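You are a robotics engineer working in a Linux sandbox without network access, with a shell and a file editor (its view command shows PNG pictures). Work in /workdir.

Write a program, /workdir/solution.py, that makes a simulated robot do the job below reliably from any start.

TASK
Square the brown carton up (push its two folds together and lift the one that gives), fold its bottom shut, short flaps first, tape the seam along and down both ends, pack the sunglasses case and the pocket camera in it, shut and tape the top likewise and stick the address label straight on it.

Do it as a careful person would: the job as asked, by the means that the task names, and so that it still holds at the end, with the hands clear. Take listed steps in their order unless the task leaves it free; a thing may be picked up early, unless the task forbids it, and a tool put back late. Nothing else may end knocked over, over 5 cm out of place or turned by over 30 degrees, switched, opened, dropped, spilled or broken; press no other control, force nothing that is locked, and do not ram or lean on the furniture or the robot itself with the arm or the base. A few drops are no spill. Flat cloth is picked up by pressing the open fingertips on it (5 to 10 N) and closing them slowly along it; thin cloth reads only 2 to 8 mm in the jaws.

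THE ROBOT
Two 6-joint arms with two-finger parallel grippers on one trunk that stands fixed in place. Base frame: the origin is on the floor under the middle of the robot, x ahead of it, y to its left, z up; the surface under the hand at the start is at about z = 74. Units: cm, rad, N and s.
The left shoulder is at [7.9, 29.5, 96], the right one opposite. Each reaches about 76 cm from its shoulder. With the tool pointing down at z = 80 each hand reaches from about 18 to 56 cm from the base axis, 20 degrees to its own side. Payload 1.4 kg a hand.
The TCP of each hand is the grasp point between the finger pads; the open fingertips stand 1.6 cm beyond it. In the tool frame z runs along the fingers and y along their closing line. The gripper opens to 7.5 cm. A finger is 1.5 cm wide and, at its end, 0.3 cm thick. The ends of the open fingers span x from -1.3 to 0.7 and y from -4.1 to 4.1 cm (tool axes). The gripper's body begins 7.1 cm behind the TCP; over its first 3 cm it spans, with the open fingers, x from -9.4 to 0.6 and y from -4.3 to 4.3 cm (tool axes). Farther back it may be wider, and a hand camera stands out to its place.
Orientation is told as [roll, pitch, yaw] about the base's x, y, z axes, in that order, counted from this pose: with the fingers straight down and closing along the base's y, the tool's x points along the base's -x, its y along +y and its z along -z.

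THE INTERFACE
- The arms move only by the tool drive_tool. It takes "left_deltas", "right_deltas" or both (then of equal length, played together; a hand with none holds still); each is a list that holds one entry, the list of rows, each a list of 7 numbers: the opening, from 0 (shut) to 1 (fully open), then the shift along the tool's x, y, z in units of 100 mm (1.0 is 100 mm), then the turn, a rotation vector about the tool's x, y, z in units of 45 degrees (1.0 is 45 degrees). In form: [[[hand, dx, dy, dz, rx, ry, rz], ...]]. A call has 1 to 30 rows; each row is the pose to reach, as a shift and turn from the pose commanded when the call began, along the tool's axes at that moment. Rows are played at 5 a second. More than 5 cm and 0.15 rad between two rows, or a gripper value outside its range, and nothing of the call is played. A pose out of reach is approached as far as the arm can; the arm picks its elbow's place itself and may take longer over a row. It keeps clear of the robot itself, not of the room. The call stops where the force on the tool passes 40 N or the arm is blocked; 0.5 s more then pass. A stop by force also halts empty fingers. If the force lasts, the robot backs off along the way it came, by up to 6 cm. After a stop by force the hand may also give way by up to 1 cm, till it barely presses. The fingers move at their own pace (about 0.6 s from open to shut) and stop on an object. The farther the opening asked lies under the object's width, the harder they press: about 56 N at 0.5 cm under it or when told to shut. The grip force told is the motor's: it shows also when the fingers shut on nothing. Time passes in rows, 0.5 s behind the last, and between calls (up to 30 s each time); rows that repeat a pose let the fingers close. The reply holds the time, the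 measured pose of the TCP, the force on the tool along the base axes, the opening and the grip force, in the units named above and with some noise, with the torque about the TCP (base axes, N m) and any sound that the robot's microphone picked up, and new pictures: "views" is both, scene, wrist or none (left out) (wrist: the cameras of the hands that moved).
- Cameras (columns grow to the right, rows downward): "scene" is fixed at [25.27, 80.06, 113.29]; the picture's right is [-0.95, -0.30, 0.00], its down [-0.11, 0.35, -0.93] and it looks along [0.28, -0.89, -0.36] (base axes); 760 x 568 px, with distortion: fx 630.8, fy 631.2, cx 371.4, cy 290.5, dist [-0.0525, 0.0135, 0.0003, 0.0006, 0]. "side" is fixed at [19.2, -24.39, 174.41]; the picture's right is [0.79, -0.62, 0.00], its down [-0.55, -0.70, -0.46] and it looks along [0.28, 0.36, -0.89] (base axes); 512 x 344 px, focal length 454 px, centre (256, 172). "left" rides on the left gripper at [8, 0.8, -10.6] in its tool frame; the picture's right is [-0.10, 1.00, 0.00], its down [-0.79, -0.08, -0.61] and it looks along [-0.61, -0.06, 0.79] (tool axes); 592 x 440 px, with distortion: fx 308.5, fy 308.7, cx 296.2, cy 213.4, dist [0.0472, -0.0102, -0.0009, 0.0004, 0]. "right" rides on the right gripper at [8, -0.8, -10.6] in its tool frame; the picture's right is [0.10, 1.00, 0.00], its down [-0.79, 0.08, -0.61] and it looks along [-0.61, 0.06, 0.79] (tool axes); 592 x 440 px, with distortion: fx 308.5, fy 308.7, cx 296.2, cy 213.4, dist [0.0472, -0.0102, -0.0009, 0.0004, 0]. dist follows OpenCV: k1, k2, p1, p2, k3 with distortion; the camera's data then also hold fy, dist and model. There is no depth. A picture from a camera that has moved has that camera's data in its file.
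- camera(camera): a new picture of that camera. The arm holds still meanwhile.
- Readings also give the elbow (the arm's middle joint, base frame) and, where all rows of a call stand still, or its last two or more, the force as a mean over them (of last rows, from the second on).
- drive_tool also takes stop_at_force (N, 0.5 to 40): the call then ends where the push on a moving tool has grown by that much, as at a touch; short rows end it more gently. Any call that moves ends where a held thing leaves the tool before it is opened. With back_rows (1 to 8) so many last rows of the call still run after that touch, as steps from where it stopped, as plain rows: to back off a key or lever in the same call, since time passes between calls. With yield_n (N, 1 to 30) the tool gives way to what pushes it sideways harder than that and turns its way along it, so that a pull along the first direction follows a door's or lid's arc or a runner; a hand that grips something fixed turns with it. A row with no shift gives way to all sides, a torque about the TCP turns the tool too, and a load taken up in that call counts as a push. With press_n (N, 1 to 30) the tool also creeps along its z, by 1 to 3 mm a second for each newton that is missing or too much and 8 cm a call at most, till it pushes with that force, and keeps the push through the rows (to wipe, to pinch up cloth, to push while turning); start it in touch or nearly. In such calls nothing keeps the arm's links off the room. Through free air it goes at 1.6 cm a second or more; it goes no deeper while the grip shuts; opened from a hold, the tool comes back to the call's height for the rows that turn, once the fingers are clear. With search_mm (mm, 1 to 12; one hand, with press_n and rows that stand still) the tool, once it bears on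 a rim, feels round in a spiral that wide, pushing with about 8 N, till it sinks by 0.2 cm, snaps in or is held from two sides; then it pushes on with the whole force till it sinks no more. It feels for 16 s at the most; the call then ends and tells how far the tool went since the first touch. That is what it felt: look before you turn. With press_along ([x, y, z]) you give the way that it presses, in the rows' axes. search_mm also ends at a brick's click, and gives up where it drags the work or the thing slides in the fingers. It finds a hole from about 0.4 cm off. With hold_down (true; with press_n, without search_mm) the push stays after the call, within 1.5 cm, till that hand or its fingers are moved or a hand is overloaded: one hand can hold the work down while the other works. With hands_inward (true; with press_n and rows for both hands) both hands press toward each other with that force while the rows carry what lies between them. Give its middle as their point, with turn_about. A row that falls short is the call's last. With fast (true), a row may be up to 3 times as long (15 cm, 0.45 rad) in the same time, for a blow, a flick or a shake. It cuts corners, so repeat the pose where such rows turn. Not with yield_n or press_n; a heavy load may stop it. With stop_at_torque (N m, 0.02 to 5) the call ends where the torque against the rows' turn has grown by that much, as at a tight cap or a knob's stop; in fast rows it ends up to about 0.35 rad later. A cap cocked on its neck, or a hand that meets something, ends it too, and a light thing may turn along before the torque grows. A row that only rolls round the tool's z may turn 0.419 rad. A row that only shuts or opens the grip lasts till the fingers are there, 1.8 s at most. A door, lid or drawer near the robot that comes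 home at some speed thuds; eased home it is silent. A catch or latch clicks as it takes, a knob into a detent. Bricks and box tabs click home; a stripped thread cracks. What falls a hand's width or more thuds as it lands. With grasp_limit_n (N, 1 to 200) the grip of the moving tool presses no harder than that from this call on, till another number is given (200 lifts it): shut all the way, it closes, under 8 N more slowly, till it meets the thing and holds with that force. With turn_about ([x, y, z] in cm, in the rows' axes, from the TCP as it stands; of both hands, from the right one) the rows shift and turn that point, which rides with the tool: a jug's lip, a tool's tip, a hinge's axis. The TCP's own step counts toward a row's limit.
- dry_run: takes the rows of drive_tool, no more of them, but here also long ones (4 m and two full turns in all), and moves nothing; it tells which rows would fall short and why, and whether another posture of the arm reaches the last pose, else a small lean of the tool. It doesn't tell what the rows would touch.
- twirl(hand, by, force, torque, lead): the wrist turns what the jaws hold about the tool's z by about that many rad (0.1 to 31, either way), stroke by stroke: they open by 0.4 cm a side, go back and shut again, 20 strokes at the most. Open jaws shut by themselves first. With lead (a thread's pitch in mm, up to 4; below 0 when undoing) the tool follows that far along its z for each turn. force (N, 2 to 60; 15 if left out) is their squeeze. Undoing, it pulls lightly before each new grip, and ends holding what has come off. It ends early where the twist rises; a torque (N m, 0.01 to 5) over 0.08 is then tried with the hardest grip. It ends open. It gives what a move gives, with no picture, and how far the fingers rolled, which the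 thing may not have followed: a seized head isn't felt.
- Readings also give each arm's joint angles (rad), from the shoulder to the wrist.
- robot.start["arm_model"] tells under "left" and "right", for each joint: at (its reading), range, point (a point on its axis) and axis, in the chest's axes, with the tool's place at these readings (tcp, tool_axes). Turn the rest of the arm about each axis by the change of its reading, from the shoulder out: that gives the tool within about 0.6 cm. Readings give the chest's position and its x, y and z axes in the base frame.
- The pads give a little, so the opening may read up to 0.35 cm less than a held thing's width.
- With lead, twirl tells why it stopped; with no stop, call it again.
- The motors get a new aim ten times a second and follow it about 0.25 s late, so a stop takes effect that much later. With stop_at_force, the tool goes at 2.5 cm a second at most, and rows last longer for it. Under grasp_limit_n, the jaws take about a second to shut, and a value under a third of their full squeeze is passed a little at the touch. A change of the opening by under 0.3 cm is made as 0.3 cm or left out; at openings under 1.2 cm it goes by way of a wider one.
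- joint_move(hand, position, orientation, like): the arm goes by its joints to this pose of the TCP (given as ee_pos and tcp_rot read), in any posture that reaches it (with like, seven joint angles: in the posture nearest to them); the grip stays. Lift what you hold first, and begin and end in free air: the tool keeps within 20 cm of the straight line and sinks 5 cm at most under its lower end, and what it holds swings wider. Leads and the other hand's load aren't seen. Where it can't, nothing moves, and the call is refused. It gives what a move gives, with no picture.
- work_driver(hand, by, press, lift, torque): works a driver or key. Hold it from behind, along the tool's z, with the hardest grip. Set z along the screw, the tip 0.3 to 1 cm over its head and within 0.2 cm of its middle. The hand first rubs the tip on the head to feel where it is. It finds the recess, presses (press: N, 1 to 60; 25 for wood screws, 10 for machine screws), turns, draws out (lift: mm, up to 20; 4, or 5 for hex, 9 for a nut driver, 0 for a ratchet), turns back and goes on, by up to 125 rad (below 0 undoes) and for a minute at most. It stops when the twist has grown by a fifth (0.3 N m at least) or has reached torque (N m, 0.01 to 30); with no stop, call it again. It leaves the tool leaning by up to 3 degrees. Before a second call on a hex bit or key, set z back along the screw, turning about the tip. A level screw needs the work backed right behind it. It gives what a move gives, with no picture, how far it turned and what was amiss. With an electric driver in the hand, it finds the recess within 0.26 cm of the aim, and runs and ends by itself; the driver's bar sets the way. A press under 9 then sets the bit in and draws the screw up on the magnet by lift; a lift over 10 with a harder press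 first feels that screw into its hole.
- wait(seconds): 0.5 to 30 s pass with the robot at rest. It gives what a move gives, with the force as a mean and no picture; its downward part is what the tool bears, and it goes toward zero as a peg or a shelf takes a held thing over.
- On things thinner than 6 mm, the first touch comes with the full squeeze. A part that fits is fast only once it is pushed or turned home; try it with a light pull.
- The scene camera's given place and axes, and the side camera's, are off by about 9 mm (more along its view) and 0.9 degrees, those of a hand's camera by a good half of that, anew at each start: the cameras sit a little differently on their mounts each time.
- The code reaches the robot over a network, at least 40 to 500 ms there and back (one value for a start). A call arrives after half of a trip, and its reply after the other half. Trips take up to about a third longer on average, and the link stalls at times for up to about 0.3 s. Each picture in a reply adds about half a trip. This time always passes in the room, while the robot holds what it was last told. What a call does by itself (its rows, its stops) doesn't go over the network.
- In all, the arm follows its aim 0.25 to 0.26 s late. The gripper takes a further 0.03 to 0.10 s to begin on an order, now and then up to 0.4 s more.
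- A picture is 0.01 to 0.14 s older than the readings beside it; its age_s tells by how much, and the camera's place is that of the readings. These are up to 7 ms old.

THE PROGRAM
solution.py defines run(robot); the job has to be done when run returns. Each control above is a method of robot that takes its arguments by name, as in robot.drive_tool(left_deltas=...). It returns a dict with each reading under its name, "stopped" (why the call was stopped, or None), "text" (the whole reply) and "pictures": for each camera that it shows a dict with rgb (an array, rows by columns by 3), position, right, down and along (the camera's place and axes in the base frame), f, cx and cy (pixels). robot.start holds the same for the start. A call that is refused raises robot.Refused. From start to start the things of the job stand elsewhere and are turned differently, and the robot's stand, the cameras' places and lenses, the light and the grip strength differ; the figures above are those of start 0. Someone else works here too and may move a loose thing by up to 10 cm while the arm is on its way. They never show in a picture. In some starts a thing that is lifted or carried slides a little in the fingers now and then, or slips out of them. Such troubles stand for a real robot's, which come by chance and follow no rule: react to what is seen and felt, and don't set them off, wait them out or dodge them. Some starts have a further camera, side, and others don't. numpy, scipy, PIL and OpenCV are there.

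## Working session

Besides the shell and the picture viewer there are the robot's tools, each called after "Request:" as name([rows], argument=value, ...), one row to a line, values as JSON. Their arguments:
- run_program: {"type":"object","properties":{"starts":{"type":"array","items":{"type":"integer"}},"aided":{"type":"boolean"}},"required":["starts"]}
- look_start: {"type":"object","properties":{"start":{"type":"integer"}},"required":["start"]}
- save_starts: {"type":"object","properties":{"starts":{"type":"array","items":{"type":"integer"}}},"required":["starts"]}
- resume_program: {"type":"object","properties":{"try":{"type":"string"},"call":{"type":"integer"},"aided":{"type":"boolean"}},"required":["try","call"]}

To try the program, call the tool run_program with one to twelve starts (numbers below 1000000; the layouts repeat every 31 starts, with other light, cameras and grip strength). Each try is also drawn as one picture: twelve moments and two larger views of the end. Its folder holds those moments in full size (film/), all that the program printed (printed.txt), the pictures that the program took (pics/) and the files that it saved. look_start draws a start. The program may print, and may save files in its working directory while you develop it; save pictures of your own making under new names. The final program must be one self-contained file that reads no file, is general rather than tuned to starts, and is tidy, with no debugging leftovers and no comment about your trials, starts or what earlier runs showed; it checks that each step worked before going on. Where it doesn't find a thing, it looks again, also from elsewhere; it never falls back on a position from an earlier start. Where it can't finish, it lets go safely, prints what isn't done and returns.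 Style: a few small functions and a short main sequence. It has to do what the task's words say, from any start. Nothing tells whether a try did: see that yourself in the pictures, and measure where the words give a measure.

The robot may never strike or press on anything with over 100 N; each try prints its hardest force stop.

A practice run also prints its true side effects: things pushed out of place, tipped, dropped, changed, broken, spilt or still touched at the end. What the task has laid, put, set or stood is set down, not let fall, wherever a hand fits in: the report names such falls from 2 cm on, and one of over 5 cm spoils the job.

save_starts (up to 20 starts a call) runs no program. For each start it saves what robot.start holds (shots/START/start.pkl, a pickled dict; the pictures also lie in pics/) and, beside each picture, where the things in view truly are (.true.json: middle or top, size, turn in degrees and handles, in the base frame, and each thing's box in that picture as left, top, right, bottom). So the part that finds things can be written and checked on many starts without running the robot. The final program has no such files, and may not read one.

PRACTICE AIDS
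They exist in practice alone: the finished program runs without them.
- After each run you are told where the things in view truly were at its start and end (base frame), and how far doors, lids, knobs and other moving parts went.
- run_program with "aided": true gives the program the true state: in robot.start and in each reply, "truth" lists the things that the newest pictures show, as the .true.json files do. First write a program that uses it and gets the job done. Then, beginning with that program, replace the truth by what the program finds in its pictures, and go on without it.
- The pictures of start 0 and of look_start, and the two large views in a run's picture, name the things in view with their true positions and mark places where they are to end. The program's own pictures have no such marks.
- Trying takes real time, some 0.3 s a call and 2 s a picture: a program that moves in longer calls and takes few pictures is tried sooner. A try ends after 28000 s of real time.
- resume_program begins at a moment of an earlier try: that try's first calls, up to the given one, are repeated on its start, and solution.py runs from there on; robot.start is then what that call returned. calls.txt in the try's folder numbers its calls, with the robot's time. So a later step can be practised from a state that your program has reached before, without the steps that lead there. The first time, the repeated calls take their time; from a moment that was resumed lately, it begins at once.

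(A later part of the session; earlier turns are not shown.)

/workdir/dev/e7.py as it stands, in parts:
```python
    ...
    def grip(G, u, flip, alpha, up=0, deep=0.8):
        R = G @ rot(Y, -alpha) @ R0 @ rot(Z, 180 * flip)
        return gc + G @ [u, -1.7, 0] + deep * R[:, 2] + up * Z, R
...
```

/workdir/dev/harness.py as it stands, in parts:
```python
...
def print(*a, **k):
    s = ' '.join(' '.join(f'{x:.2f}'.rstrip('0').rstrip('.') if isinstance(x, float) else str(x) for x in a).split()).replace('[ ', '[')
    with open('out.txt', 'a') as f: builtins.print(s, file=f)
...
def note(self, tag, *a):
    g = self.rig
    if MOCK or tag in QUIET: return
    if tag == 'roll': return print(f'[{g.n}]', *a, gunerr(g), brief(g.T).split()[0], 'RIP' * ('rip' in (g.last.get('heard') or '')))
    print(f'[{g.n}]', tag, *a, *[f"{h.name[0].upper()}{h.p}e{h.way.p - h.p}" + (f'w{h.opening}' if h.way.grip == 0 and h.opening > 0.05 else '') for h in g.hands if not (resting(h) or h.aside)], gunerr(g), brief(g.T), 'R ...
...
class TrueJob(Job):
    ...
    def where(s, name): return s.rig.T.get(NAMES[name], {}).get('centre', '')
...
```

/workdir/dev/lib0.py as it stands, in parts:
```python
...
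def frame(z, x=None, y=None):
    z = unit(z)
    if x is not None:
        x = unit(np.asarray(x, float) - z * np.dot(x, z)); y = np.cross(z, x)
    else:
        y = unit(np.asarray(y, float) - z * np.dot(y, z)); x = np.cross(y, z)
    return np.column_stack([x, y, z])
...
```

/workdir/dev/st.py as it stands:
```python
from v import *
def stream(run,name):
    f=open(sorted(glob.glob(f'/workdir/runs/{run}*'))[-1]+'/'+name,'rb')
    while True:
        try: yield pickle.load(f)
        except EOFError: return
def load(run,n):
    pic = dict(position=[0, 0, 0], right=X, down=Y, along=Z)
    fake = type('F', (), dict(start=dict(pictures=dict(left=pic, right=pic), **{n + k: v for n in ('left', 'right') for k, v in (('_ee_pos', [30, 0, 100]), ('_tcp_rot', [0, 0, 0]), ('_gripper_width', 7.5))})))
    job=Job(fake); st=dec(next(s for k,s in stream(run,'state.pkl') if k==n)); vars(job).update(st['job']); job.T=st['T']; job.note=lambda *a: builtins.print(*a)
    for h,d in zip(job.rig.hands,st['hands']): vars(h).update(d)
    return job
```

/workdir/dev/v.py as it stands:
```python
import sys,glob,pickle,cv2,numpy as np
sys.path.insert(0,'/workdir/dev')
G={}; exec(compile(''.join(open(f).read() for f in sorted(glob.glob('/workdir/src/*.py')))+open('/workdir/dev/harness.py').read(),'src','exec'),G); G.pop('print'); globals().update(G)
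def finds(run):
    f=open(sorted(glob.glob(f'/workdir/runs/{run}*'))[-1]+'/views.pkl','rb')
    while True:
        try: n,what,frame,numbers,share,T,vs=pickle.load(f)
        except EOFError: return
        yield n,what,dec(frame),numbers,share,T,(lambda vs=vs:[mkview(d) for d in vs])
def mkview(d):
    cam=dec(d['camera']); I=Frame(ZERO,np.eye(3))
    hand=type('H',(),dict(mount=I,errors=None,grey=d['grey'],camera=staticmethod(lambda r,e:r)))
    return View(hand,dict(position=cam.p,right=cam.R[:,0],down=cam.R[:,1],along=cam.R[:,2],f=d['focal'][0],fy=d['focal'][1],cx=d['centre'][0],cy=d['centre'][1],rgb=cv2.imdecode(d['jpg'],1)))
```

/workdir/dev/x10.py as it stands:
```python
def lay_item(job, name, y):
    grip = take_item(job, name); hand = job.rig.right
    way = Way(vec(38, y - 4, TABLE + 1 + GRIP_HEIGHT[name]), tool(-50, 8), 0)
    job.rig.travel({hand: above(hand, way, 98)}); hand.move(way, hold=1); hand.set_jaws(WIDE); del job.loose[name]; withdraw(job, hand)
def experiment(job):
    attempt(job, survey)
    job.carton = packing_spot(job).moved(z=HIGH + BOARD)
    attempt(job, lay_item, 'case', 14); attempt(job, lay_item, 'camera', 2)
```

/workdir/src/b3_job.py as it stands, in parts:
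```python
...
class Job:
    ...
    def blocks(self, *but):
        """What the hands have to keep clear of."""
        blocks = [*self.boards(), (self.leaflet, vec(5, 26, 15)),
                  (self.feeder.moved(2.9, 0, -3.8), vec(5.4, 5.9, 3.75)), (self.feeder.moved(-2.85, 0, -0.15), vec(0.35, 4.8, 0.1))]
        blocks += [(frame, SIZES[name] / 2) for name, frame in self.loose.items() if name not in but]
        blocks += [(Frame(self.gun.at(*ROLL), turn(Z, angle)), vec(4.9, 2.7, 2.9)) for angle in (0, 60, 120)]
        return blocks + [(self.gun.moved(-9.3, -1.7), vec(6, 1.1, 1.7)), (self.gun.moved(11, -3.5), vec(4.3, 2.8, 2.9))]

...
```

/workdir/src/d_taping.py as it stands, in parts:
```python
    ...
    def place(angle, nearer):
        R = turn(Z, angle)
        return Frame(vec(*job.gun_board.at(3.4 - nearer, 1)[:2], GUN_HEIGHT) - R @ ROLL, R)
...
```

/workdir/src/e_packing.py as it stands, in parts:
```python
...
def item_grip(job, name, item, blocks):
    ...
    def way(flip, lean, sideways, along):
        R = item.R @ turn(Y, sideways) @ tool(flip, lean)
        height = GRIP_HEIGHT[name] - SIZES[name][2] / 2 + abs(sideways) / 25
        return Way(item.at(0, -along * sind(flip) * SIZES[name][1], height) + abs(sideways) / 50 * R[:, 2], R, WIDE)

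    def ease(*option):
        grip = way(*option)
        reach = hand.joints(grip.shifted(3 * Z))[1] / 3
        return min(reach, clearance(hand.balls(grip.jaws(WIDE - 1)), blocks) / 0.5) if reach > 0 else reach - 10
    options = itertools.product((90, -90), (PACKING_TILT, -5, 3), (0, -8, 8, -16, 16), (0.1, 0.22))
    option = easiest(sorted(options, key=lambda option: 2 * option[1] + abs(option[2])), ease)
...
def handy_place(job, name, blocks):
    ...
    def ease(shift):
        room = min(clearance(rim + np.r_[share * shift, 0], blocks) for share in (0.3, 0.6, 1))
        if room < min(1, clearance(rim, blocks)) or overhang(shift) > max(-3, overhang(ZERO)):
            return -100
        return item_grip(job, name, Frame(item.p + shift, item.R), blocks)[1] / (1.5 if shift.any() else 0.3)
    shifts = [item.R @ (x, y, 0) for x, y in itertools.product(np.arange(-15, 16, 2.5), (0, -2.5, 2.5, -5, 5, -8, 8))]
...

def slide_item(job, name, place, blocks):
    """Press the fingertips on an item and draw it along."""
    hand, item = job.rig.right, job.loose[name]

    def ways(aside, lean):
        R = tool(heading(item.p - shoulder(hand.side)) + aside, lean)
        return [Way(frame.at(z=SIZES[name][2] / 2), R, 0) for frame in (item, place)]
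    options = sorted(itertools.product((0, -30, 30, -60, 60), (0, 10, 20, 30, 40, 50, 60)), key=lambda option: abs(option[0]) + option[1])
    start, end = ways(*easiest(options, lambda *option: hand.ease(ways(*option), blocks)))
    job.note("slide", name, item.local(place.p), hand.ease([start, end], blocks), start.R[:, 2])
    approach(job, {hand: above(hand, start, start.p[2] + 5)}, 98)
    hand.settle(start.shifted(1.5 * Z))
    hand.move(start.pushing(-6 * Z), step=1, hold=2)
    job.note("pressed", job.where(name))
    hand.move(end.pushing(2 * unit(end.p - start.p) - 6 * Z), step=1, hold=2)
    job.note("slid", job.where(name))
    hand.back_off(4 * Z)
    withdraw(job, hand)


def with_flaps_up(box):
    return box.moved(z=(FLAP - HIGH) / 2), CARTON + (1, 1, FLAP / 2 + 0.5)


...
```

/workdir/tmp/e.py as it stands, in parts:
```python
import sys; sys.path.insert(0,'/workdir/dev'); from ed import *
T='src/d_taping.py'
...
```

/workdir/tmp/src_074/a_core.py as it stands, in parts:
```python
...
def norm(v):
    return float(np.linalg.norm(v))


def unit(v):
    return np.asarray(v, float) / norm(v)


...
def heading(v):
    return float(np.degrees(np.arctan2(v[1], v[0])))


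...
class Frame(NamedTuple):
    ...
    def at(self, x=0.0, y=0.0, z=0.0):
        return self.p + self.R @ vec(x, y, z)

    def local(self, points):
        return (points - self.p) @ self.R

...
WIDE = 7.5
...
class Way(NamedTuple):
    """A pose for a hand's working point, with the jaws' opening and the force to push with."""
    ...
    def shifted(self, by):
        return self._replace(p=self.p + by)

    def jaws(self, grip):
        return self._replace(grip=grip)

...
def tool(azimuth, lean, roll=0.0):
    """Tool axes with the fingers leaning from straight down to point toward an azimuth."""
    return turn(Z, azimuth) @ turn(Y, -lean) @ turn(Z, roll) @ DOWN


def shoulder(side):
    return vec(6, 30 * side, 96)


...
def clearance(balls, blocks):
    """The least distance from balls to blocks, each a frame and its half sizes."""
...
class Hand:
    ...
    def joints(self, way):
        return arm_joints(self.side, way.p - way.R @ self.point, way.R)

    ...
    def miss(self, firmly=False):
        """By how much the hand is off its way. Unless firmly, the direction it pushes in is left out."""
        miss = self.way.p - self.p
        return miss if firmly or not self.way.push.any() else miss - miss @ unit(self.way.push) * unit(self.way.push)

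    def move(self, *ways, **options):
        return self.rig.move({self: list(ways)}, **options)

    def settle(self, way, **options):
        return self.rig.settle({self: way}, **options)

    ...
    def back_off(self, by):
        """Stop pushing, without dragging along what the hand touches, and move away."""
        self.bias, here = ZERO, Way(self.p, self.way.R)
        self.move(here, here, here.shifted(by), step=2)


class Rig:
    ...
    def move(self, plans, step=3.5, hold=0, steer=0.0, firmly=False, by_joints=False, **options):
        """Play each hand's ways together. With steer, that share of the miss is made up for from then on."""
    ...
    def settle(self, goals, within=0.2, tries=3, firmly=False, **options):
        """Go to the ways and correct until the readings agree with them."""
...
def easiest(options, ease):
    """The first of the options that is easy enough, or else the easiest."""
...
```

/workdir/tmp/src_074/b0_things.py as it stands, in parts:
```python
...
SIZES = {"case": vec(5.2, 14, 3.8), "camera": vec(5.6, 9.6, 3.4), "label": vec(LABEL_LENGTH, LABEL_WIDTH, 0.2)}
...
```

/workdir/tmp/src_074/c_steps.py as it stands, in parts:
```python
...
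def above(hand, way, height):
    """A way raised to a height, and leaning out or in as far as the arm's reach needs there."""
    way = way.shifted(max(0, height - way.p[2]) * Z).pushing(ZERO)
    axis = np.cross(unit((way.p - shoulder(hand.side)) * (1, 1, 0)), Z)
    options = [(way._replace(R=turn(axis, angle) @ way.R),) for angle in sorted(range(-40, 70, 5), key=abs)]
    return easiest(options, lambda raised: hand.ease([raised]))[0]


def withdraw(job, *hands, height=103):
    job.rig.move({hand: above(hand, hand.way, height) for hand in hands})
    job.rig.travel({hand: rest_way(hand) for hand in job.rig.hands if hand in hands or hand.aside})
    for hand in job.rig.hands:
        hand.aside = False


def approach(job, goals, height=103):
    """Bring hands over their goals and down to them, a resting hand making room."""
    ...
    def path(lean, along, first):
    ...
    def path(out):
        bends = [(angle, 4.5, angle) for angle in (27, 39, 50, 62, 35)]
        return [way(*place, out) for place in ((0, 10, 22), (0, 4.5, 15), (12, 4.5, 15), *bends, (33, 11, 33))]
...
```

Request:
run_program(starts=[31,54,41,40,55,42], aided=true)

```text
start 31: the program ran to its end; ended at 271 s after 156 calls; force stops 0; side effects: lost board was pushed out of place; picture: runs/075_start31/film.png
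truly, at the start (base frame, cm): brown carton middle [47.4, 25.4, 74.2], turned -90.0 degrees; sunglasses case middle [64.2, -14.2, 77.1], turned 96.0 degrees; brown carton inside top [42.9, 25.4, 81.3], turned -90.0 degrees; pocket camera middle [72.4, -13.3, 76.9], turned 96.0 degrees; address label middle [52.4, -15.5, 82.7], turned 96.0 degrees; brown carton front bottom flap middle [38.7, 25.4, 74.2], turned to 0.0 degrees (shut 90.0, open 0.0); brown carton left bottom flap middle [39.1, 28.4, 74.8], turned to 0.0 degrees (shut 90.0, open 0.0); brown carton back bottom flap middle [38.7, 11.4, 75.1], turned to 0.0 degrees (shut 90.0, open 0.0); brown carton left wall middle [47.4, 28.4, 74.8], turned to 2.0 degrees (shut 90.0, open 0.0); brown carton back wall middle [47.4, 11.4, 75.1], turned to 178.0 degrees (shut 90.0, open 0.0); brown carton left top flap middle [55.6, 28.4, 74.8], turned to 0.0 degrees (shut 90.0, open 0.0); brown carton front top flap middle [56.0, 25.4, 74.2], turned to 0.0 degrees (shut 90.0, open 0.0); brown carton back top flap middle [56.0, 11.4, 75.1], turned to 0.0 degrees (shut 90.0, open 0.0); brown carton right top flap middle [55.6, 8.4, 74.4], turned to -0.0 degrees (shut 90.0, open 0.0); blue tape gun middle [51.2, 46.6, 78.1], turned 6.0 degrees; label feeder middle [49.9, -15.8, 78.9], turned 96.0 degrees
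truly, at the end (base frame, cm): brown carton middle [47.5, 25.5, 74.5], turned -91.0 degrees; sunglasses case middle [38.7, 9.3, 76.9], turned 129.0 degrees; brown carton inside top [43.1, 25.4, 81.7], turned -91.0 degrees; pocket camera middle [38.9, -3.3, 76.3], turned 129.0 degrees; address label middle [46.5, -17.5, 82.7], turned 89.0 degrees; label feeder middle [43.9, -17.4, 78.9], turned 89.0 degrees; brown carton back bottom flap middle [38.7, 11.7, 74.9], turned to 0.4 degrees (shut 90.0, open 0.0); brown carton right bottom flap middle [39.0, 8.7, 74.2], turned to -0.0 degrees (shut 90.0, open 0.0); brown carton front bottom flap middle [38.9, 25.7, 74.5], turned to 0.1 degrees (shut 90.0, open 0.0); brown carton left bottom flap middle [39.4, 28.6, 75.3], turned to -0.0 degrees (shut 90.0, open 0.0); brown carton back wall middle [47.3, 11.5, 74.9], turned to 178.0 degrees (shut 90.0, open 0.0); brown carton right wall middle [47.3, 8.5, 74.2], turned to 2.0 degrees (shut 90.0, open 0.0); brown carton left wall middle [47.6, 28.5, 75.3], turned to 2.0 degrees (shut 90.0, open 0.0)
truly, parts that move: brown carton front bottom flap turns from 90 (shut) to 0 (open) degrees: 0 at the start, 0 to 0.1 on the way, 0.1 at the end; brown carton left bottom flap turns from 90 (shut) to 0 (open) degrees: 0 at the start, 0 to 0 on the way, -0 at the end; brown carton back bottom flap turns from 90 (shut) to 0 (open) degrees: 0 at the start, 0 to 0.4 on the way, 0.4 at the end; brown carton left wall turns from 90 (shut) to 0 (open) degrees: 2 at the start, 2 to 2 on the way, 2 at the end; brown carton back wall turns from 90 (shut) to 0 (open) degrees: 178 at the start, 178 to 178 on the way, 178 at the end; brown carton left top flap turns from 90 (shut) to 0 (open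) degrees: 0 at the start, 0 to 0 on the way, -0 at the end; brown carton front top flap turns from 90 (shut) to 0 (open) degrees: 0 at the start, 0 to 0 on the way, 0 at the end; brown carton back top flap turns from 90 (shut) to 0 (open) degrees: 0 at the start, 0 to 0 on the way, 0 at the end

start 54: the program ran to its end; ended at 315 s after 204 calls; force stops 0; side effects: none; picture: runs/075_start54/film.png
truly, at the start (base frame, cm): brown carton middle [51.2, 27.0, 74.2], turned -80.0 degrees; sunglasses case middle [56.6, -16.9, 77.1], turned 104.0 degrees; brown carton inside top [46.8, 26.2, 81.3], turned -80.0 degrees; pocket camera middle [64.6, -14.9, 76.9], turned 104.0 degrees; address label middle [45.1, -19.8, 82.7], turned 104.0 degrees; brown carton left bottom flap middle [42.6, 28.5, 74.8], turned to 0.0 degrees (shut 90.0, open 0.0); brown carton front bottom flap middle [42.7, 25.4, 74.2], turned to 0.0 degrees (shut 90.0, open 0.0); brown carton back bottom flap middle [45.3, 11.7, 75.1], turned to 0.0 degrees (shut 90.0, open 0.0); brown carton right bottom flap middle [46.2, 8.8, 74.4], turned to -0.0 degrees (shut 90.0, open 0.0); brown carton left wall middle [50.7, 30.0, 74.8], turned to 2.0 degrees (shut 90.0, open 0.0); brown carton back wall middle [53.7, 13.2, 75.1], turned to 178.0 degrees (shut 90.0, open 0.0); brown carton right wall middle [54.3, 10.3, 74.4], turned to 2.0 degrees (shut 90.0, open 0.0); label feeder middle [42.6, -20.5, 78.9], turned 104.0 degrees; brown carton left top flap middle [58.8, 31.5, 74.8], turned to 0.0 degrees (shut 90.0, open 0.0); brown carton front top flap middle [59.7, 28.6, 74.2], turned to 0.0 degrees (shut 90.0, open 0.0); brown carton back top flap middle [62.2, 14.8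, 75.1], turned to 0.0 degrees (shut 90.0, open 0.0)
truly, at the end (base frame, cm): brown carton middle [51.2, 27.0, 74.5], turned -79.0 degrees; sunglasses case middle [38.7, 8.7, 76.4], turned 125.0 degrees; brown carton inside top [46.9, 25.9, 81.7], turned -79.0 degrees; pocket camera middle [54.9, -21.6, 76.9], turned 105.0 degrees; address label middle [45.1, -19.6, 82.7], turned 105.0 degrees; label feeder middle [42.6, -20.3, 78.9], turned 105.0 degrees; brown carton front bottom flap middle [42.7, 25.4, 74.5], turned to 0.1 degrees (shut 90.0, open 0.0); brown carton left bottom flap middle [42.6, 28.4, 75.3], turned to 0.0 degrees (shut 90.0, open 0.0); brown carton back bottom flap middle [45.3, 11.6, 74.9], turned to 0.6 degrees (shut 90.0, open 0.0); brown carton right bottom flap middle [46.2, 8.8, 74.2], turned to -0.1 degrees (shut 90.0, open 0.0)
truly, parts that move: brown carton left bottom flap turns from 90 (shut) to 0 (open) degrees: 0 at the start, 0 to 0 on the way, 0 at the end; brown carton front bottom flap turns from 90 (shut) to 0 (open) degrees: 0 at the start, 0 to 0.1 on the way, 0.1 at the end; brown carton back bottom flap turns from 90 (shut) to 0 (open) degrees: 0 at the start, 0 to 0.6 on the way, 0.6 at the end; brown carton right bottom flap turns from 90 (shut) to 0 (open) degrees: -0 at the start, -0.1 to -0 on the way, -0.1 at the end; brown carton left wall turns from 90 (shut) to 0 (open) degrees: 2 at the start, 2 to 2 on the way, 2 at the end; brown carton back wall turns from 90 (shut) to 0 (open) degrees: 178 at the start, 178 to 178 on the way, 178 at the end; brown carton right wall turns from 90 (shut) to 0 (open) degrees: 2 at the start, 2 to 2 on the way, 2 at the end; brown carton left top flap turns from 90 (shut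) to 0 (open) degrees: 0 at the start, 0 to 0 on the way, 0 at the end

start 41: the program ran to its end; ended at 193 s after 122 calls; force stops 0; side effects: none; picture: runs/075_start41/film.png
truly, at the start (base frame, cm): brown carton middle [53.3, 24.8, 74.2], turned -79.0 degrees; sunglasses case middle [56.9, -15.1, 77.1], turned -179.0 degrees; brown carton inside top [48.9, 24.0, 81.3], turned -79.0 degrees; pocket camera middle [56.8, -6.8, 76.9], turned -179.0 degrees; address label middle [57.1, -26.9, 82.7], turned -179.0 degrees; brown carton left bottom flap middle [44.6, 26.3, 74.8], turned to 0.0 degrees (shut 90.0, open 0.0); brown carton front bottom flap middle [44.8, 23.2, 74.2], turned to 0.0 degrees (shut 90.0, open 0.0); brown carton back bottom flap middle [47.4, 9.5, 75.1], turned to 0.0 degrees (shut 90.0, open 0.0); brown carton left wall middle [52.7, 27.8, 74.8], turned to 2.0 degrees (shut 90.0, open 0.0); brown carton right bottom flap middle [48.3, 6.6, 74.4], turned to -0.0 degrees (shut 90.0, open 0.0); brown carton back wall middle [55.8, 11.1, 75.1], turned to 178.0 degrees (shut 90.0, open 0.0); brown carton right wall middle [56.4, 8.1, 74.4], turned to 2.0 degrees (shut 90.0, open 0.0); brown carton left top flap middle [60.8, 29.3, 74.8], turned to 0.0 degrees (shut 90.0, open 0.0); brown carton front top flap middle [61.8, 26.4, 74.2], turned to 0.0 degrees (shut 90.0, open 0.0); label feeder middle [57.2, -29.5, 78.9], turned -179.0 degrees; brown carton back top flap middle [64.3, 12.7, 75.1], turned to 0.0 degrees (shut 90.0, open 0.0)
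truly, at the end (base frame, cm): brown carton middle [53.2, 24.9, 74.2], turned -79.0 degrees; sunglasses case middle [39.7, 6.3, 75.9], turned 113.0 degrees; brown carton inside top [48.9, 24.0, 81.4], turned -79.0 degrees; pocket camera middle [40.3, -4.1, 78.1], turned 128.0 degrees; address label middle [57.1, -26.9, 82.7], turned -179.0 degrees; brown carton left bottom flap middle [44.6, 26.3, 74.8], turned to 0.0 degrees (shut 90.0, open 0.0); brown carton front bottom flap middle [44.8, 23.3, 74.2], turned to 0.1 degrees (shut 90.0, open 0.0); brown carton back bottom flap middle [47.4, 9.5, 75.0], turned to 0.5 degrees (shut 90.0, open 0.0); brown carton right bottom flap middle [48.3, 6.6, 74.4], turned to -0.1 degrees (shut 90.0, open 0.0)
truly, parts that move: brown carton left bottom flap turns from 90 (shut) to 0 (open) degrees: 0 at the start, 0 to 0 on the way, 0 at the end; brown carton front bottom flap turns from 90 (shut) to 0 (open) degrees: 0 at the start, 0 to 0.1 on the way, 0.1 at the end; brown carton back bottom flap turns from 90 (shut) to 0 (open) degrees: 0 at the start, 0 to 0.5 on the way, 0.5 at the end; brown carton left wall turns from 90 (shut) to 0 (open) degrees: 2 at the start, 2 to 2 on the way, 2 at the end; brown carton right bottom flap turns from 90 (shut) to 0 (open) degrees: -0 at the start, -0.1 to -0 on the way, -0.1 at the end; brown carton back wall turns from 90 (shut) to 0 (open) degrees: 178 at the start, 178 to 178 on the way, 178 at the end; brown carton right wall turns from 90 (shut) to 0 (open) degrees: 2 at the start, 2 to 2 on the way, 2 at the end; brown carton left top flap turns from 90 (shut) to 0 (open) degrees: 0 at the start, 0 to 0 on the way, 0 at the end

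start 40: the program ran to its end; ended at 192 s after 105 calls; force stops 0; side effects: none; picture: runs/075_start40/film.png
truly, at the start (base frame, cm): brown carton middle [47.9, 15.0, 74.2], turned -85.0 degrees; sunglasses case middle [58.1, -26.8, 77.1], turned 82.0 degrees; brown carton inside top [43.5, 14.6, 81.3], turned -85.0 degrees; pocket camera middle [66.3, -28.0, 76.9], turned 82.0 degrees; address label middle [46.4, -25.2, 82.7], turned 82.0 degrees; label feeder middle [43.8, -24.9, 78.9], turned 82.0 degrees; brown carton left bottom flap middle [39.4, 17.3, 74.8], turned to 0.0 degrees (shut 90.0, open 0.0); brown carton front bottom flap middle [39.3, 14.3, 74.2], turned to 0.0 degrees (shut 90.0, open 0.0); brown carton back bottom flap middle [40.5, 0.3, 75.1], turned to 0.0 degrees (shut 90.0, open 0.0); brown carton left wall middle [47.7, 18.0, 74.8], turned to 2.0 degrees (shut 90.0, open 0.0); lost property board middle [53.6, -26.2, 74.6], turned 82.0 degrees; brown carton right bottom flap middle [41.2, -2.6, 74.4], turned to -0.0 degrees (shut 90.0, open 0.0); brown carton back wall middle [49.1, 1.1, 75.1], turned to 178.0 degrees (shut 90.0, open 0.0); brown carton right wall middle [49.4, -1.9, 74.4], turned to 2.0 degrees (shut 90.0, open 0.0); brown carton left top flap middle [55.9, 18.7, 74.8], turned to 0.0 degrees (shut 90.0, open 0.0); blue tape gun middle [45.0, 37.6, 78.1], turned 3.0 degrees
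truly, at the end (base frame, cm): brown carton middle [47.9, 15.0, 74.5], turned -85.0 degrees; sunglasses case middle [39.4, 8.3, 77.2], turned 130.0 degrees; brown carton inside top [43.5, 14.4, 81.7], turned -85.0 degrees; pocket camera middle [39.0, -2.9, 76.6], turned 129.0 degrees; address label middle [46.4, -25.2, 82.7], turned 82.0 degrees; label feeder middle [43.8, -24.9, 78.9], turned 82.0 degrees; brown carton left bottom flap middle [39.5, 17.3, 75.2], turned to 0.5 degrees (shut 90.0, open 0.0); brown carton front bottom flap middle [39.3, 14.3, 74.5], turned to -0.1 degrees (shut 90.0, open 0.0); brown carton back bottom flap middle [40.5, 0.3, 74.9], turned to 0.5 degrees (shut 90.0, open 0.0); brown carton right bottom flap middle [41.2, -2.6, 74.2], turned to -0.0 degrees (shut 90.0, open 0.0); brown carton left wall middle [47.7, 18.0, 75.3], turned to 2.0 degrees (shut 90.0, open 0.0); blue tape gun middle [45.0, 37.6, 78.1], turned 3.0 degrees; brown carton back wall middle [49.1, 1.1, 74.9], turned to 178.0 degrees (shut 90.0, open 0.0)
truly, parts that move: brown carton left bottom flap turns from 90 (shut) to 0 (open) degrees: 0 at the start, 0 to 0.5 on the way, 0.5 at the end; brown carton front bottom flap turns from 90 (shut) to 0 (open) degrees: 0 at the start, -0.1 to 0 on the way, -0.1 at the end; brown carton back bottom flap turns from 90 (shut) to 0 (open) degrees: 0 at the start, 0 to 0.5 on the way, 0.5 at the end; brown carton left wall turns from 90 (shut) to 0 (open) degrees: 2 at the start, 2 to 2 on the way, 2 at the end; brown carton right bottom flap turns from 90 (shut) to 0 (open) degrees: -0 at the start, -0.1 to -0 on the way, -0 at the end; brown carton back wall turns from 90 (shut) to 0 (open) degrees: 178 at the start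, 178 to 178 on the way, 178 at the end; brown carton right wall turns from 90 (shut) to 0 (open) degrees: 2 at the start, 2 to 2 on the way, 2 at the end; brown carton left top flap turns from 90 (shut) to 0 (open) degrees: 0 at the start, 0 to 0 on the way, -0 at the end

start 55: the program ran to its end; ended at 170 s after 103 calls; force stops 0; side effects: none; picture: runs/075_start55/film.png
truly, at the start (base frame, cm): brown carton middle [40.7, 20.4, 74.2], turned -93.0 degrees; sunglasses case middle [49.4, -22.3, 77.1], turned 116.0 degrees; brown carton inside top [36.3, 20.7, 81.3], turned -93.0 degrees; pocket camera middle [56.9, -18.6, 76.9], turned 116.0 degrees; address label middle [38.9, -27.5, 82.7], turned 116.0 degrees; brown carton back bottom flap middle [31.3, 7.0, 75.1], turned to 0.0 degrees (shut 90.0, open 0.0); brown carton back wall middle [39.9, 6.4, 75.1], turned to 178.0 degrees (shut 90.0, open 0.0); brown carton front bottom flap middle [32.1, 20.9, 74.2], turned to 0.0 degrees (shut 90.0, open 0.0); brown carton left bottom flap middle [32.7, 23.9, 74.8], turned to 0.0 degrees (shut 90.0, open 0.0); label feeder middle [36.5, -28.7, 78.9], turned 116.0 degrees; brown carton left wall middle [40.9, 23.4, 74.8], turned to 2.0 degrees (shut 90.0, open 0.0); brown carton back top flap middle [48.5, 5.9, 75.1], turned to 0.0 degrees (shut 90.0, open 0.0); brown carton right top flap middle [47.9, 3.0, 74.4], turned to -0.0 degrees (shut 90.0, open 0.0); brown carton front top flap middle [49.3, 19.9, 74.2], turned to 0.0 degrees (shut 90.0, open 0.0); brown carton left top flap middle [49.1, 22.9, 74.8], turned to 0.0 degrees (shut 90.0, open 0.0); lost property board middle [45.4, -24.3, 74.6], turned 116.0 degrees
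truly, at the end (base frame, cm): brown carton middle [40.7, 20.4, 74.5], turned -93.0 degrees; sunglasses case middle [39.5, 9.1, 77.1], turned 130.0 degrees; brown carton inside top [36.3, 20.4, 81.7], turned -93.0 degrees; pocket camera middle [39.6, -2.4, 76.5], turned -49.0 degrees; address label middle [38.9, -27.5, 82.7], turned 116.0 degrees; label feeder middle [36.5, -28.7, 78.9], turned 116.0 degrees; brown carton left bottom flap middle [32.7, 23.9, 75.3], turned to -0.0 degrees (shut 90.0, open 0.0); brown carton front bottom flap middle [32.1, 20.9, 74.5], turned to 0.1 degrees (shut 90.0, open 0.0); brown carton back bottom flap middle [31.3, 6.9, 74.9], turned to 0.4 degrees (shut 90.0, open 0.0); brown carton right bottom flap middle [31.5, 3.9, 74.2], turned to 0.0 degrees (shut 90.0, open 0.0); brown carton left wall middle [40.9, 23.4, 75.3], turned to 2.0 degrees (shut 90.0, open 0.0); brown carton back wall middle [39.9, 6.4, 74.9], turned to 178.0 degrees (shut 90.0, open 0.0); brown carton right wall middle [39.7, 3.4, 74.2], turned to 2.0 degrees (shut 90.0, open 0.0); lost property board middle [45.4, -24.3, 74.6], turned 116.0 degrees; brown carton left top flap middle [49.1, 22.9, 75.3], turned to -0.0 degrees (shut 90.0, open 0.0); brown carton front top flap middle [49.3, 19.9, 74.5], turned to 0.0 degrees (shut 90.0, open 0.0)
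truly, parts that move: brown carton back bottom flap turns from 90 (shut) to 0 (open) degrees: 0 at the start, 0 to 0.5 on the way, 0.4 at the end; brown carton back wall turns from 90 (shut) to 0 (open) degrees: 178 at the start, 178 to 178 on the way, 178 at the end; brown carton front bottom flap turns from 90 (shut) to 0 (open) degrees: 0 at the start, 0 to 0.1 on the way, 0.1 at the end; brown carton left bottom flap turns from 90 (shut) to 0 (open) degrees: 0 at the start, 0 to 0 on the way, -0 at the end; brown carton left wall turns from 90 (shut) to 0 (open) degrees: 2 at the start, 2 to 2 on the way, 2 at the end; brown carton back top flap turns from 90 (shut) to 0 (open) degrees: 0 at the start, 0 to 0 on the way, 0 at the end; brown carton right top flap turns from 90 (shut) to 0 (open) degrees: -0 at the start, -0 to 0.1 on the way, 0.1 at the end; brown carton front top flap turns from 90 (shut) to 0 (open) degrees: 0 at the start, 0 to 0 on the way, 0 at the end

start 42: the program ran to its end; ended at 184 s after 105 calls; force stops 0; side effects: none; picture: runs/075_start42/film.png
truly, at the start (base frame, cm): brown carton middle [53.1, 22.1, 74.2], turned -90.0 degrees; sunglasses case middle [55.7, -19.3, 77.1], turned 177.0 degrees; brown carton inside top [48.7, 22.1, 81.3], turned -90.0 degrees; pocket camera middle [56.0, -11.0, 76.9], turned 177.0 degrees; address label middle [55.1, -31.1, 82.7], turned 177.0 degrees; brown carton back bottom flap middle [44.4, 8.2, 75.1], turned to 0.0 degrees (shut 90.0, open 0.0); brown carton front bottom flap middle [44.5, 22.1, 74.2], turned to 0.0 degrees (shut 90.0, open 0.0); brown carton right bottom flap middle [44.8, 5.1, 74.4], turned to -0.0 degrees (shut 90.0, open 0.0);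 brown carton left bottom flap middle [44.9, 25.2, 74.8], turned to 0.0 degrees (shut 90.0, open 0.0); brown carton back wall middle [53.0, 8.1, 75.1], turned to 178.0 degrees (shut 90.0, open 0.0); brown carton right wall middle [53.0, 5.1, 74.4], turned to 2.0 degrees (shut 90.0, open 0.0); brown carton left wall middle [53.2, 25.1, 74.8], turned to 2.0 degrees (shut 90.0, open 0.0); label feeder middle [55.0, -33.7, 78.9], turned 177.0 degrees; brown carton back top flap middle [61.7, 8.0, 75.1], turned to 0.0 degrees (shut 90.0, open 0.0); brown carton right top flap middle [61.3, 5.0, 74.4], turned to -0.0 degrees (shut 90.0, open 0.0); brown carton front top flap middle [61.8, 22.0, 74.2], turned to 0.0 degrees (shut 90.0, open 0.0)
truly, at the end (base frame, cm): brown carton middle [53.2, 22.1, 74.5], turned -91.0 degrees; sunglasses case middle [37.2, 5.6, 76.5], turned 147.0 degrees; brown carton inside top [48.7, 21.9, 81.7], turned -91.0 degrees; pocket camera middle [39.4, -2.4, 76.1], turned 146.0 degrees; address label middle [55.1, -31.1, 82.7], turned 177.0 degrees; brown carton front bottom flap middle [44.5, 22.1, 74.5], turned to 0.1 degrees (shut 90.0, open 0.0); brown carton back bottom flap middle [44.4, 8.1, 74.9], turned to 0.5 degrees (shut 90.0, open 0.0); brown carton left bottom flap middle [45.0, 25.1, 75.3], turned to 0.0 degrees (shut 90.0, open 0.0)
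truly, parts that move: brown carton back bottom flap turns from 90 (shut) to 0 (open) degrees: 0 at the start, 0 to 0.7 on the way, 0.5 at the end; brown carton front bottom flap turns from 90 (shut) to 0 (open) degrees: 0 at the start, 0 to 0.1 on the way, 0.1 at the end; brown carton right bottom flap turns from 90 (shut) to 0 (open) degrees: -0 at the start, -0.1 to -0 on the way, -0 at the end; brown carton left bottom flap turns from 90 (shut) to 0 (open) degrees: 0 at the start, 0 to 0 on the way, 0 at the end; brown carton back wall turns from 90 (shut) to 0 (open) degrees: 178 at the start, 178 to 178 on the way, 178 at the end; brown carton right wall turns from 90 (shut) to 0 (open) degrees: 2 at the start, 2 to 2 on the way, 2 at the end; brown carton left wall turns from 90 (shut) to 0 (open) degrees: 2 at the start, 2 to 2 on the way, 2 at the end; brown carton back top flap turns from 90 (shut) to 0 (open) degrees: 0 at the start, 0 to 0 on the way, 0 at the end
```

```bash
cd /workdir && for r in 31 54; do dev/r 075_start$r 60 400 200 | sed 's/ C\[.*//' | cut -c1-130; echo; done; for r in 41 40 55 42; do dev/r 075_start$r 60 400 200 "slid|pressed|grip|lay_item|STOP" | sed 's/ C\[.*//' | cut -c1-130; done
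```

```text
[62] seen tape gun [50.7 46.9] 6 q100 err[-0.5 0.3]0
[66] seen tray [59.4 -14.7] -173 q63 err[-0.3 -0. ]1
[67] spot [0. 0. 0.] 35 5.63
[70] seen case [64.4 -14.3] -175 q67 err[0.2 -0.1]-1
[71] slide case [-0. 5. 0.] 1 [0.5 0.5 -0.8]
[77] pressed [64.2, -14.2, 77.1] R[63.8 -14.6 79. ]e[0.6 0.3 -0. ]
[78] slid [65.3, -19.1, 77.1] R[64.9 -19.8 79. ]e[-0. 0.5 -0. ]
[84] seen case [65.3 -19.2] -178 q85 err[-0. -0.1]-3
[85] grip case 0.14 [-0.1 -1.5 -0.1] [-0.3 -0.2 -0.9]
[88] seen case [65. -19.2] -175 q100 err[-0.3 -0.1]0
[93] gripped [65.3, -19.0, 77.3] R[65.2 -17.7 77.2]e[-0.2 -0. -0.1]w5.54
[103] seen camera [72.4 -13.5] -174 q72 err[-0. -0.2]0
[104] slide camera [10. 5. 0.] 0.24 [0.6 0.6 -0.5]
[108] pressed [72.4, -13.3, 76.9] R[72.4 -13.6 78.8]e[-0.1 0.1 -0.2]
[109] slid [72.4, -13.3, 76.9] R[61.2 -20.3 75.5]e[1.8 0.7 3.1]
[115] seen camera [72.1 -13.5] -172 q77 err[-0.3 -0.2]2
[116] slide camera [12.5 2.5 0. ] -0.03 [0.6 0.5 -0.6]
[122] pressed [72.7, -13.1, 76.9] R[71.8 -14.2 78. ]e[0.3 0.6 0.6]
[123] slid [66.9, -17.6, 76.9] R[59.1 -18.5 76. ]e[1. 0.7 2.6]
[129] seen camera [66.7 -17.8] 179 q74 err[-0.2 -0.2]-0
[130] slide camera [5. -0. 0.] 0.61 [0.6 0.5 -0.6]
[134] pressed [66.9, -17.6, 76.9] R[66.8 -17.9 78.7]e[-0. 0.1 -0.1]
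[135] slid [66.5, -17.7, 76.9] R[59.6 -18.1 75.4]e[2.1 0.3 3.2]
[141] seen camera [66.3 -17.9] 178 q76 err[-0.2 -0.2]0
[142] grip camera -10.52 [-0.1 -1. -0.5] [-0.3 -0.2 -0.9]
[145] seen camera [66.2 -17.9] 179 q73 err[-0.3 -0.2]1
[149] gripped [66.5, -17.7, 76.9] R[66.6 -16.6 76.7]e[-0.2 -0.3 -0.3]w5.82

[62] seen tape gun [51.4 48.1] 1 q100 err[0.2 0.5]1
[66] seen tray [52.5 -18.2] -165 q67 err[0.3 -0.2]1
[67] spot [-2. 2. 0.] 35 3.27
[70] seen case [57.4 -17. ] -165 q62 err[0.8 -0.1]1
[73] seen case [57.2 -17. ] -165 q82 err[0.6 -0.1]1
[74] grip case 1.14 [-0. -1.4 -0.2] [-0.1 -0.1 -1. ]
[77] seen case [56.9 -17.1] -165 q65 err[0.3 -0.2]1
[80] gripped [56.5, -16.9, 77.1] R[56.7 -15.8 77.1]e[-0.1 0. -0.2]w5.36
[91] seen camera [65.2 -15.2] -165 q71 err[0.6 -0.3]1
[92] slide camera [12.5 5. 0. ] 1 [0.5 0.4 -0.8]
[99] pressed [64.6, -14.9, 76.9] R[64.4 -15.5 78.5]e[0.8 0.3 0.1]
[100] slid [54.9, -21.7, 76.9] R[53.8 -23.2 77.8]e[0.5 0.1 0.8]
[106] seen camera [55.4 -22. ] -165 q57 err[0.5 -0.4]0
[109] seen camera [55.4 -22. ] -166 q53 err[0.5 -0.4]-1
[110] grip camera 1.92 [0. -1. -0.8] [-0. -0.2 -1. ]
[113] seen camera [55.3 -21.8] -165 q64 err[0.4 -0.2]0
lay_item: the fingers did not get round the camera
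[117] TROUBLE R[55.5 -21.1 82.4]e[-0.4 0.3 -6.3]
[122] STOP None ['right hand out of reach, approached as far as the arm can: row 3 (row 3: joint 4 at its end (1 is at the shoulde
[132] seen camera [55.4 -22. ] -165 q63 err[0.5 -0.4]0
[133] grip camera 1.73 [0. -1. -0.8] [-0. -0.2 -1. ]
[136] seen camera [55.3 -21.9] -165 q68 err[0.4 -0.3]0
lay_item: the fingers did not get round the camera
[140] TROUBLE R[55.3 -21.2 82.2]e[-0.3 0.2 -6.1]
[145] STOP None ['right hand out of reach, approached as far as the arm can: row 3 (row 3: joint 4 at its end (1 is at the shoulde
[155] seen camera [55.5 -22. ] -165 q57 err[0.6 -0.4]0
[158] seen camera [55.4 -21.9] -166 q52 err[0.5 -0.3]-1
[159] grip camera 1.66 [0. -1. -0.8] [-0. -0.2 -1. ]
[162] seen camera [55.3 -21.7] -164 q66 err[0.4 -0.1]1
lay_item: the fingers did not get round the camera
[166] TROUBLE R[55.1 -20.9 82.2]e[-0. 0.1 -6.1]
[171] STOP None ['right hand out of reach, approached as far as the arm can: row 4 (row 4: joint 4 at its end (1 is at the shoulde
[181] seen camera [55.5 -22. ] -164 q59 err[0.6 -0.4]1
[184] seen camera [55.5 -22. ] -165 q58 err[0.6 -0.4]-0
[185] grip camera 1.75 [-0. -1. -0.8] [-0. -0.2 -1. ]
[188] seen camera [55.3 -21.7] -164 q68 err[0.4 -0.1]1
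lay_item: the fingers did not get round the camera
[192] TROUBLE R[55.1 -21. 82.2]e[-0.1 0.3 -6.1]
[197] STOP None ['right hand out of reach, approached as far as the arm can: row 4 (row 4: joint 4 at its end (1 is at the shoulde
| <run_path>.Trouble: the fingers did not get round the camera | raise Trouble(complaint) | File "solution.py", line 27, in expect

[74] grip case 0.99 [0. -3.1 -0.4] [0. 0.1 -1. ]
[82] gripped [57.0, -15.1, 77.2] R[52.7 -16.2 76.1]e[0.2 0. 0.6]w5.16
[93] slide camera [0. -5. 0.] 1 [0.3 0.1 -0.9]
[99] pressed [56.8, -6.8, 76.9] R[55.5 -8.1 78.4]e[0.7 0.4 0.2]
[100] slid [52.7, -6.9, 76.9] R[51.1 -7.9 78.4]e[0.1 0.2 0.2]
[107] grip camera 1.07 [-0. -2.1 -0.8] [0. 0.1 -1. ]
[115] gripped [52.7, -6.9, 76.9] R[49.8 -7.6 76.4]e[-0. -0.1 -0.3]w5.56
[71] grip case 1.89 [-0. -1.4 -0.4] [-0. -0.2 -1. ]
[78] gripped [58.1, -26.9, 77.1] R[57.9 -25. 76.5]e[0. -0. 0.2]w5.2
[92] grip camera 0.37 [-0.1 -1. -0.5] [-0.3 -0.2 -0.9]
[96] STOP None ["right hand out of reach, approached as far as the arm can: row 2 (row 2: the arm can't take that pose from this p
[98] gripped [66.6, -28.0, 77.0] R[66.3 -26.8 77.2]e[-0. 0.1 -0.7]w5.77
[71] grip case 2.01 [-0. -1.4 -0.4] [-0. -0.2 -1. ]
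[79] gripped [49.5, -22.3, 77.1] R[47.7 -21.5 76.8]e[-0.1 0. -0.1]w5.18
[90] grip camera 1.15 [-0. 1. -0.8] [-0. 0.2 -1. ]
[96] gripped [56.9, -18.6, 76.9] R[56.4 -20.2 76. ]e[-0. -0. 0.1]w5.58
[71] grip case 1.69 [0. -1.4 -0.4] [0. 0.1 -1. ]
[79] gripped [55.7, -19.3, 77.1] R[53.3 -20.2 76.6]e[0.2 -0.1 0.1]w5.18
[90] grip camera 0.74 [-0.1 -2.1 -0.5] [-0.3 0.1 -1. ]
[98] gripped [56.1, -10.8, 76.9] R[53.6 -11.6 76.8]e[-0.1 0.1 -0.3]w5.94
```

```bash
cd /workdir && python3 - <<'E'
import sys; sys.path.insert(0,'/workdir/dev'); from ed import *
f='src/e_packing.py'
sub(f,'''        return min(reach, clearance(hand.balls(grip.jaws(WIDE - 1)), blocks) / 0.5) if reach > 0 else reach - 10
''','''        if reach < 0:
            return reach - 10
        balls = hand.balls(grip.jaws(WIDE - 1))
        return min(reach, clearance(np.vstack([balls + (0, 0, up, 0) for up in (0.3, 2, 4, 6)]), blocks) / 0.5)
''')
sub(f,'(1.5 if shift.any() else 0.3)','(1.2 if shift.any() else 0.4)')
fn(f,'slide_item','''
def slide_item(job, name, place, blocks):
    """Press the fingertips on an item and draw it along, as far as they stay on it."""
    hand, item = job.rig.right, job.loose[name]

    def ways(aside, lean, roll):
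        R = tool(heading(item.p - shoulder(hand.side)) + aside, lean, roll)
        return [Way(frame.at(z=SIZES[name][2] / 2), R, 0) for frame in (item, place)]
    options = sorted(itertools.product((0, -30, 30), range(0, 51, 10), (0, -45, 45, -90, 90)), key=lambda option: np.abs(option) @ (1, 2, 0.2))
    start, end = ways(*easiest(options, lambda *option: hand.ease([way.shifted(-Z) for way in ways(*option)], blocks)))
    job.note("slide", name, item.local(place.p), hand.ease([start, end], blocks), start.R[:, 2], start.R[:, 0])
    approach(job, {hand: above(hand, start, start.p[2] + 5)}, 98)
    hand.settle(start.shifted(1.5 * Z))
    for p in np.linspace(start.p, end.p, int(norm(end.p - start.p) / 3) + 2):
        hand.move(Way(p, start.R, 0, 3 * unit(end.p - start.p) * (p != start.p).any() - 9 * Z), step=1, hold=1)
        job.note("slid", job.where(name))
        if hand.miss()[2] > 1.5:
            break
    hand.back_off(5 * Z)
    withdraw(job, hand)
''')
E
Q=calibrated dev/mk x10.py && TAGS="slide grip" dev/mock 0 23 10 9 | cut -c1-200
```

```text
23 grip case 1.5 [-0.  -1.4 -0.2] [-0.1 -0.1 -1. ]
23 slide camera [2.5 0.  0. ] 1.0 [ 0.5  0.1 -0.9] [-0.8  0.5 -0.4]
23 grip camera 1.3 [-0.1 -1.  -0.5] [-0.3 -0.2 -0.9]
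0 slide case [0. 5. 0.] 1.0 [ 0.5  0.5 -0.8] [-0.5 -0.5 -0.6]
10 grip case 0.8 [-0.  -3.1 -0.2] [-0.1  0.1 -1. ]
0 grip case 0.4 [-0.1 -1.4 -0.1] [-0.3 -0.1 -1. ]
10 slide camera [-0.  -2.5  0. ] 1.0 [ 0.5  0.2 -0.9] [-0.8 -0.4 -0.5]
10 grip camera 1.3 [-0.1 -2.1 -0.5] [-0.3  0.1 -1. ]
0 slide camera [10.  5.  0.] -0.2 [ 0.6  0.5 -0.6] [-0.5 -0.4 -0.8]
9 grip case 2.3 [-0.  -1.4 -0.4] [-0.  -0.2 -1. ]
0 grip camera 0.4 [-0.1 -1.  -0.5] [-0.3 -0.2 -0.9]
9 grip camera 0.4 [-0.1 -1.  -0.5] [-0.3 -0.2 -0.9]
calls 31 seconds 68.6
take_item r.reach 3 0:0.8@1688 9:1.0@1688 10:1.9@1688
take_item r.things 3 0:-0.8@1689 10:-0.2@1689 23:-0.2@1689
slide_item r.reach 1 0:-2.2@1638
```

```bash
cd /workdir/dev && cat > g8.py <<'E'
from st import *
job=load('075_start31',103); h=job.rig.right; it=job.loose['camera']; blocks=[*job.blocks('camera'),with_flaps_up(job.carton)]
print(it.p,job.leaflet.p,job.leaflet.yaw)
for aside in (0,-20,20):
  for roll in (0,-45,45,-90,90):
    o=[]
    for lean in (40,45,50,55,60):
        w=Way(it.at(z=1.7),tool(heading(it.p-shoulder(-1))+aside,lean,roll),0); c=[clearance(h.balls(w),[b]) for b in blocks]
        o.append(f'{h.joints(w)[1]:5.1f}/{min(c):4.1f}@{np.argmin(c)}')
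    print(aside,roll,*o)
E
python3 g8.py; cd ..; dev/sv 1 075_start31:115 075_start31:145 075_start31:88
```

```text
[ 72.1 -13.1  76.9] [67.3 18.7 74. ] 0.0
0 0  -7.1/-1.6@5   0.9/-0.9@5   8.4/ 0.4@5  15.2/ 0.7@3  21.3/ 0.7@0
0 -45  -3.3/-0.2@5   4.4/-1.5@5  11.5/-1.0@5  17.9/ 0.2@5  23.4/ 0.9@3
0 45  -3.3/-2.5@2   4.4/-2.3@2  11.5/-2.1@2  17.9/-1.9@2  23.4/-1.7@2
0 -90   6.4/-1.0@2  13.1/-0.2@2  19.1/ 0.5@2  24.3/ 1.1@2  28.5/ 1.5@5
0 90   6.4/-2.5@2  13.1/-2.3@2  19.1/-2.2@2  24.3/-2.0@2  28.5/-1.8@2
-20 0 -10.4/-1.6@5  -2.8/-0.9@5   4.3/ 0.4@5  10.8/ 0.7@2  16.6/ 0.6@2
-20 -45  -1.7/ 0.0@2   5.7/ 0.4@2  12.5/ 0.8@2  18.6/ 1.2@2  24.0/ 1.4@2
-20 45 -11.9/-2.8@2  -4.8/-3.1@2   1.9/-3.5@2   7.9/-3.9@2  13.1/-4.0@2
-20 -90   9.6/-2.9@2  13.4/-2.9@2  14.4/-2.2@2  15.6/-1.6@2  16.9/-1.0@2
-20 90  -5.4/-4.1@2   0.8/-4.2@2   6.4/-4.2@2  11.3/-4.3@2  15.3/-4.3@2
20 0 -10.4/ 1.9@2  -2.8/ 2.3@5   4.3/ 2.6@5  10.8/ 2.1@0  16.6/ 0.7@0
20 -45 -11.9/-0.4@5  -4.8/-1.5@5   1.9/-1.0@5   7.9/ 0.2@5  13.1/ 0.6@3
20 45  -1.7/-0.4@2   5.7/ 0.1@2  12.5/ 0.5@2  18.6/ 0.9@2  24.0/ 1.2@2
20 -90  -5.4/ 2.6@2   0.8/ 2.9@5   6.4/ 1.9@5  11.3/ 0.8@5  15.3/-0.3@5
20 90   9.6/-0.3@2  13.4/ 0.1@2  14.4/ 0.5@2  15.6/ 0.9@2  16.9/ 0.3@5
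```

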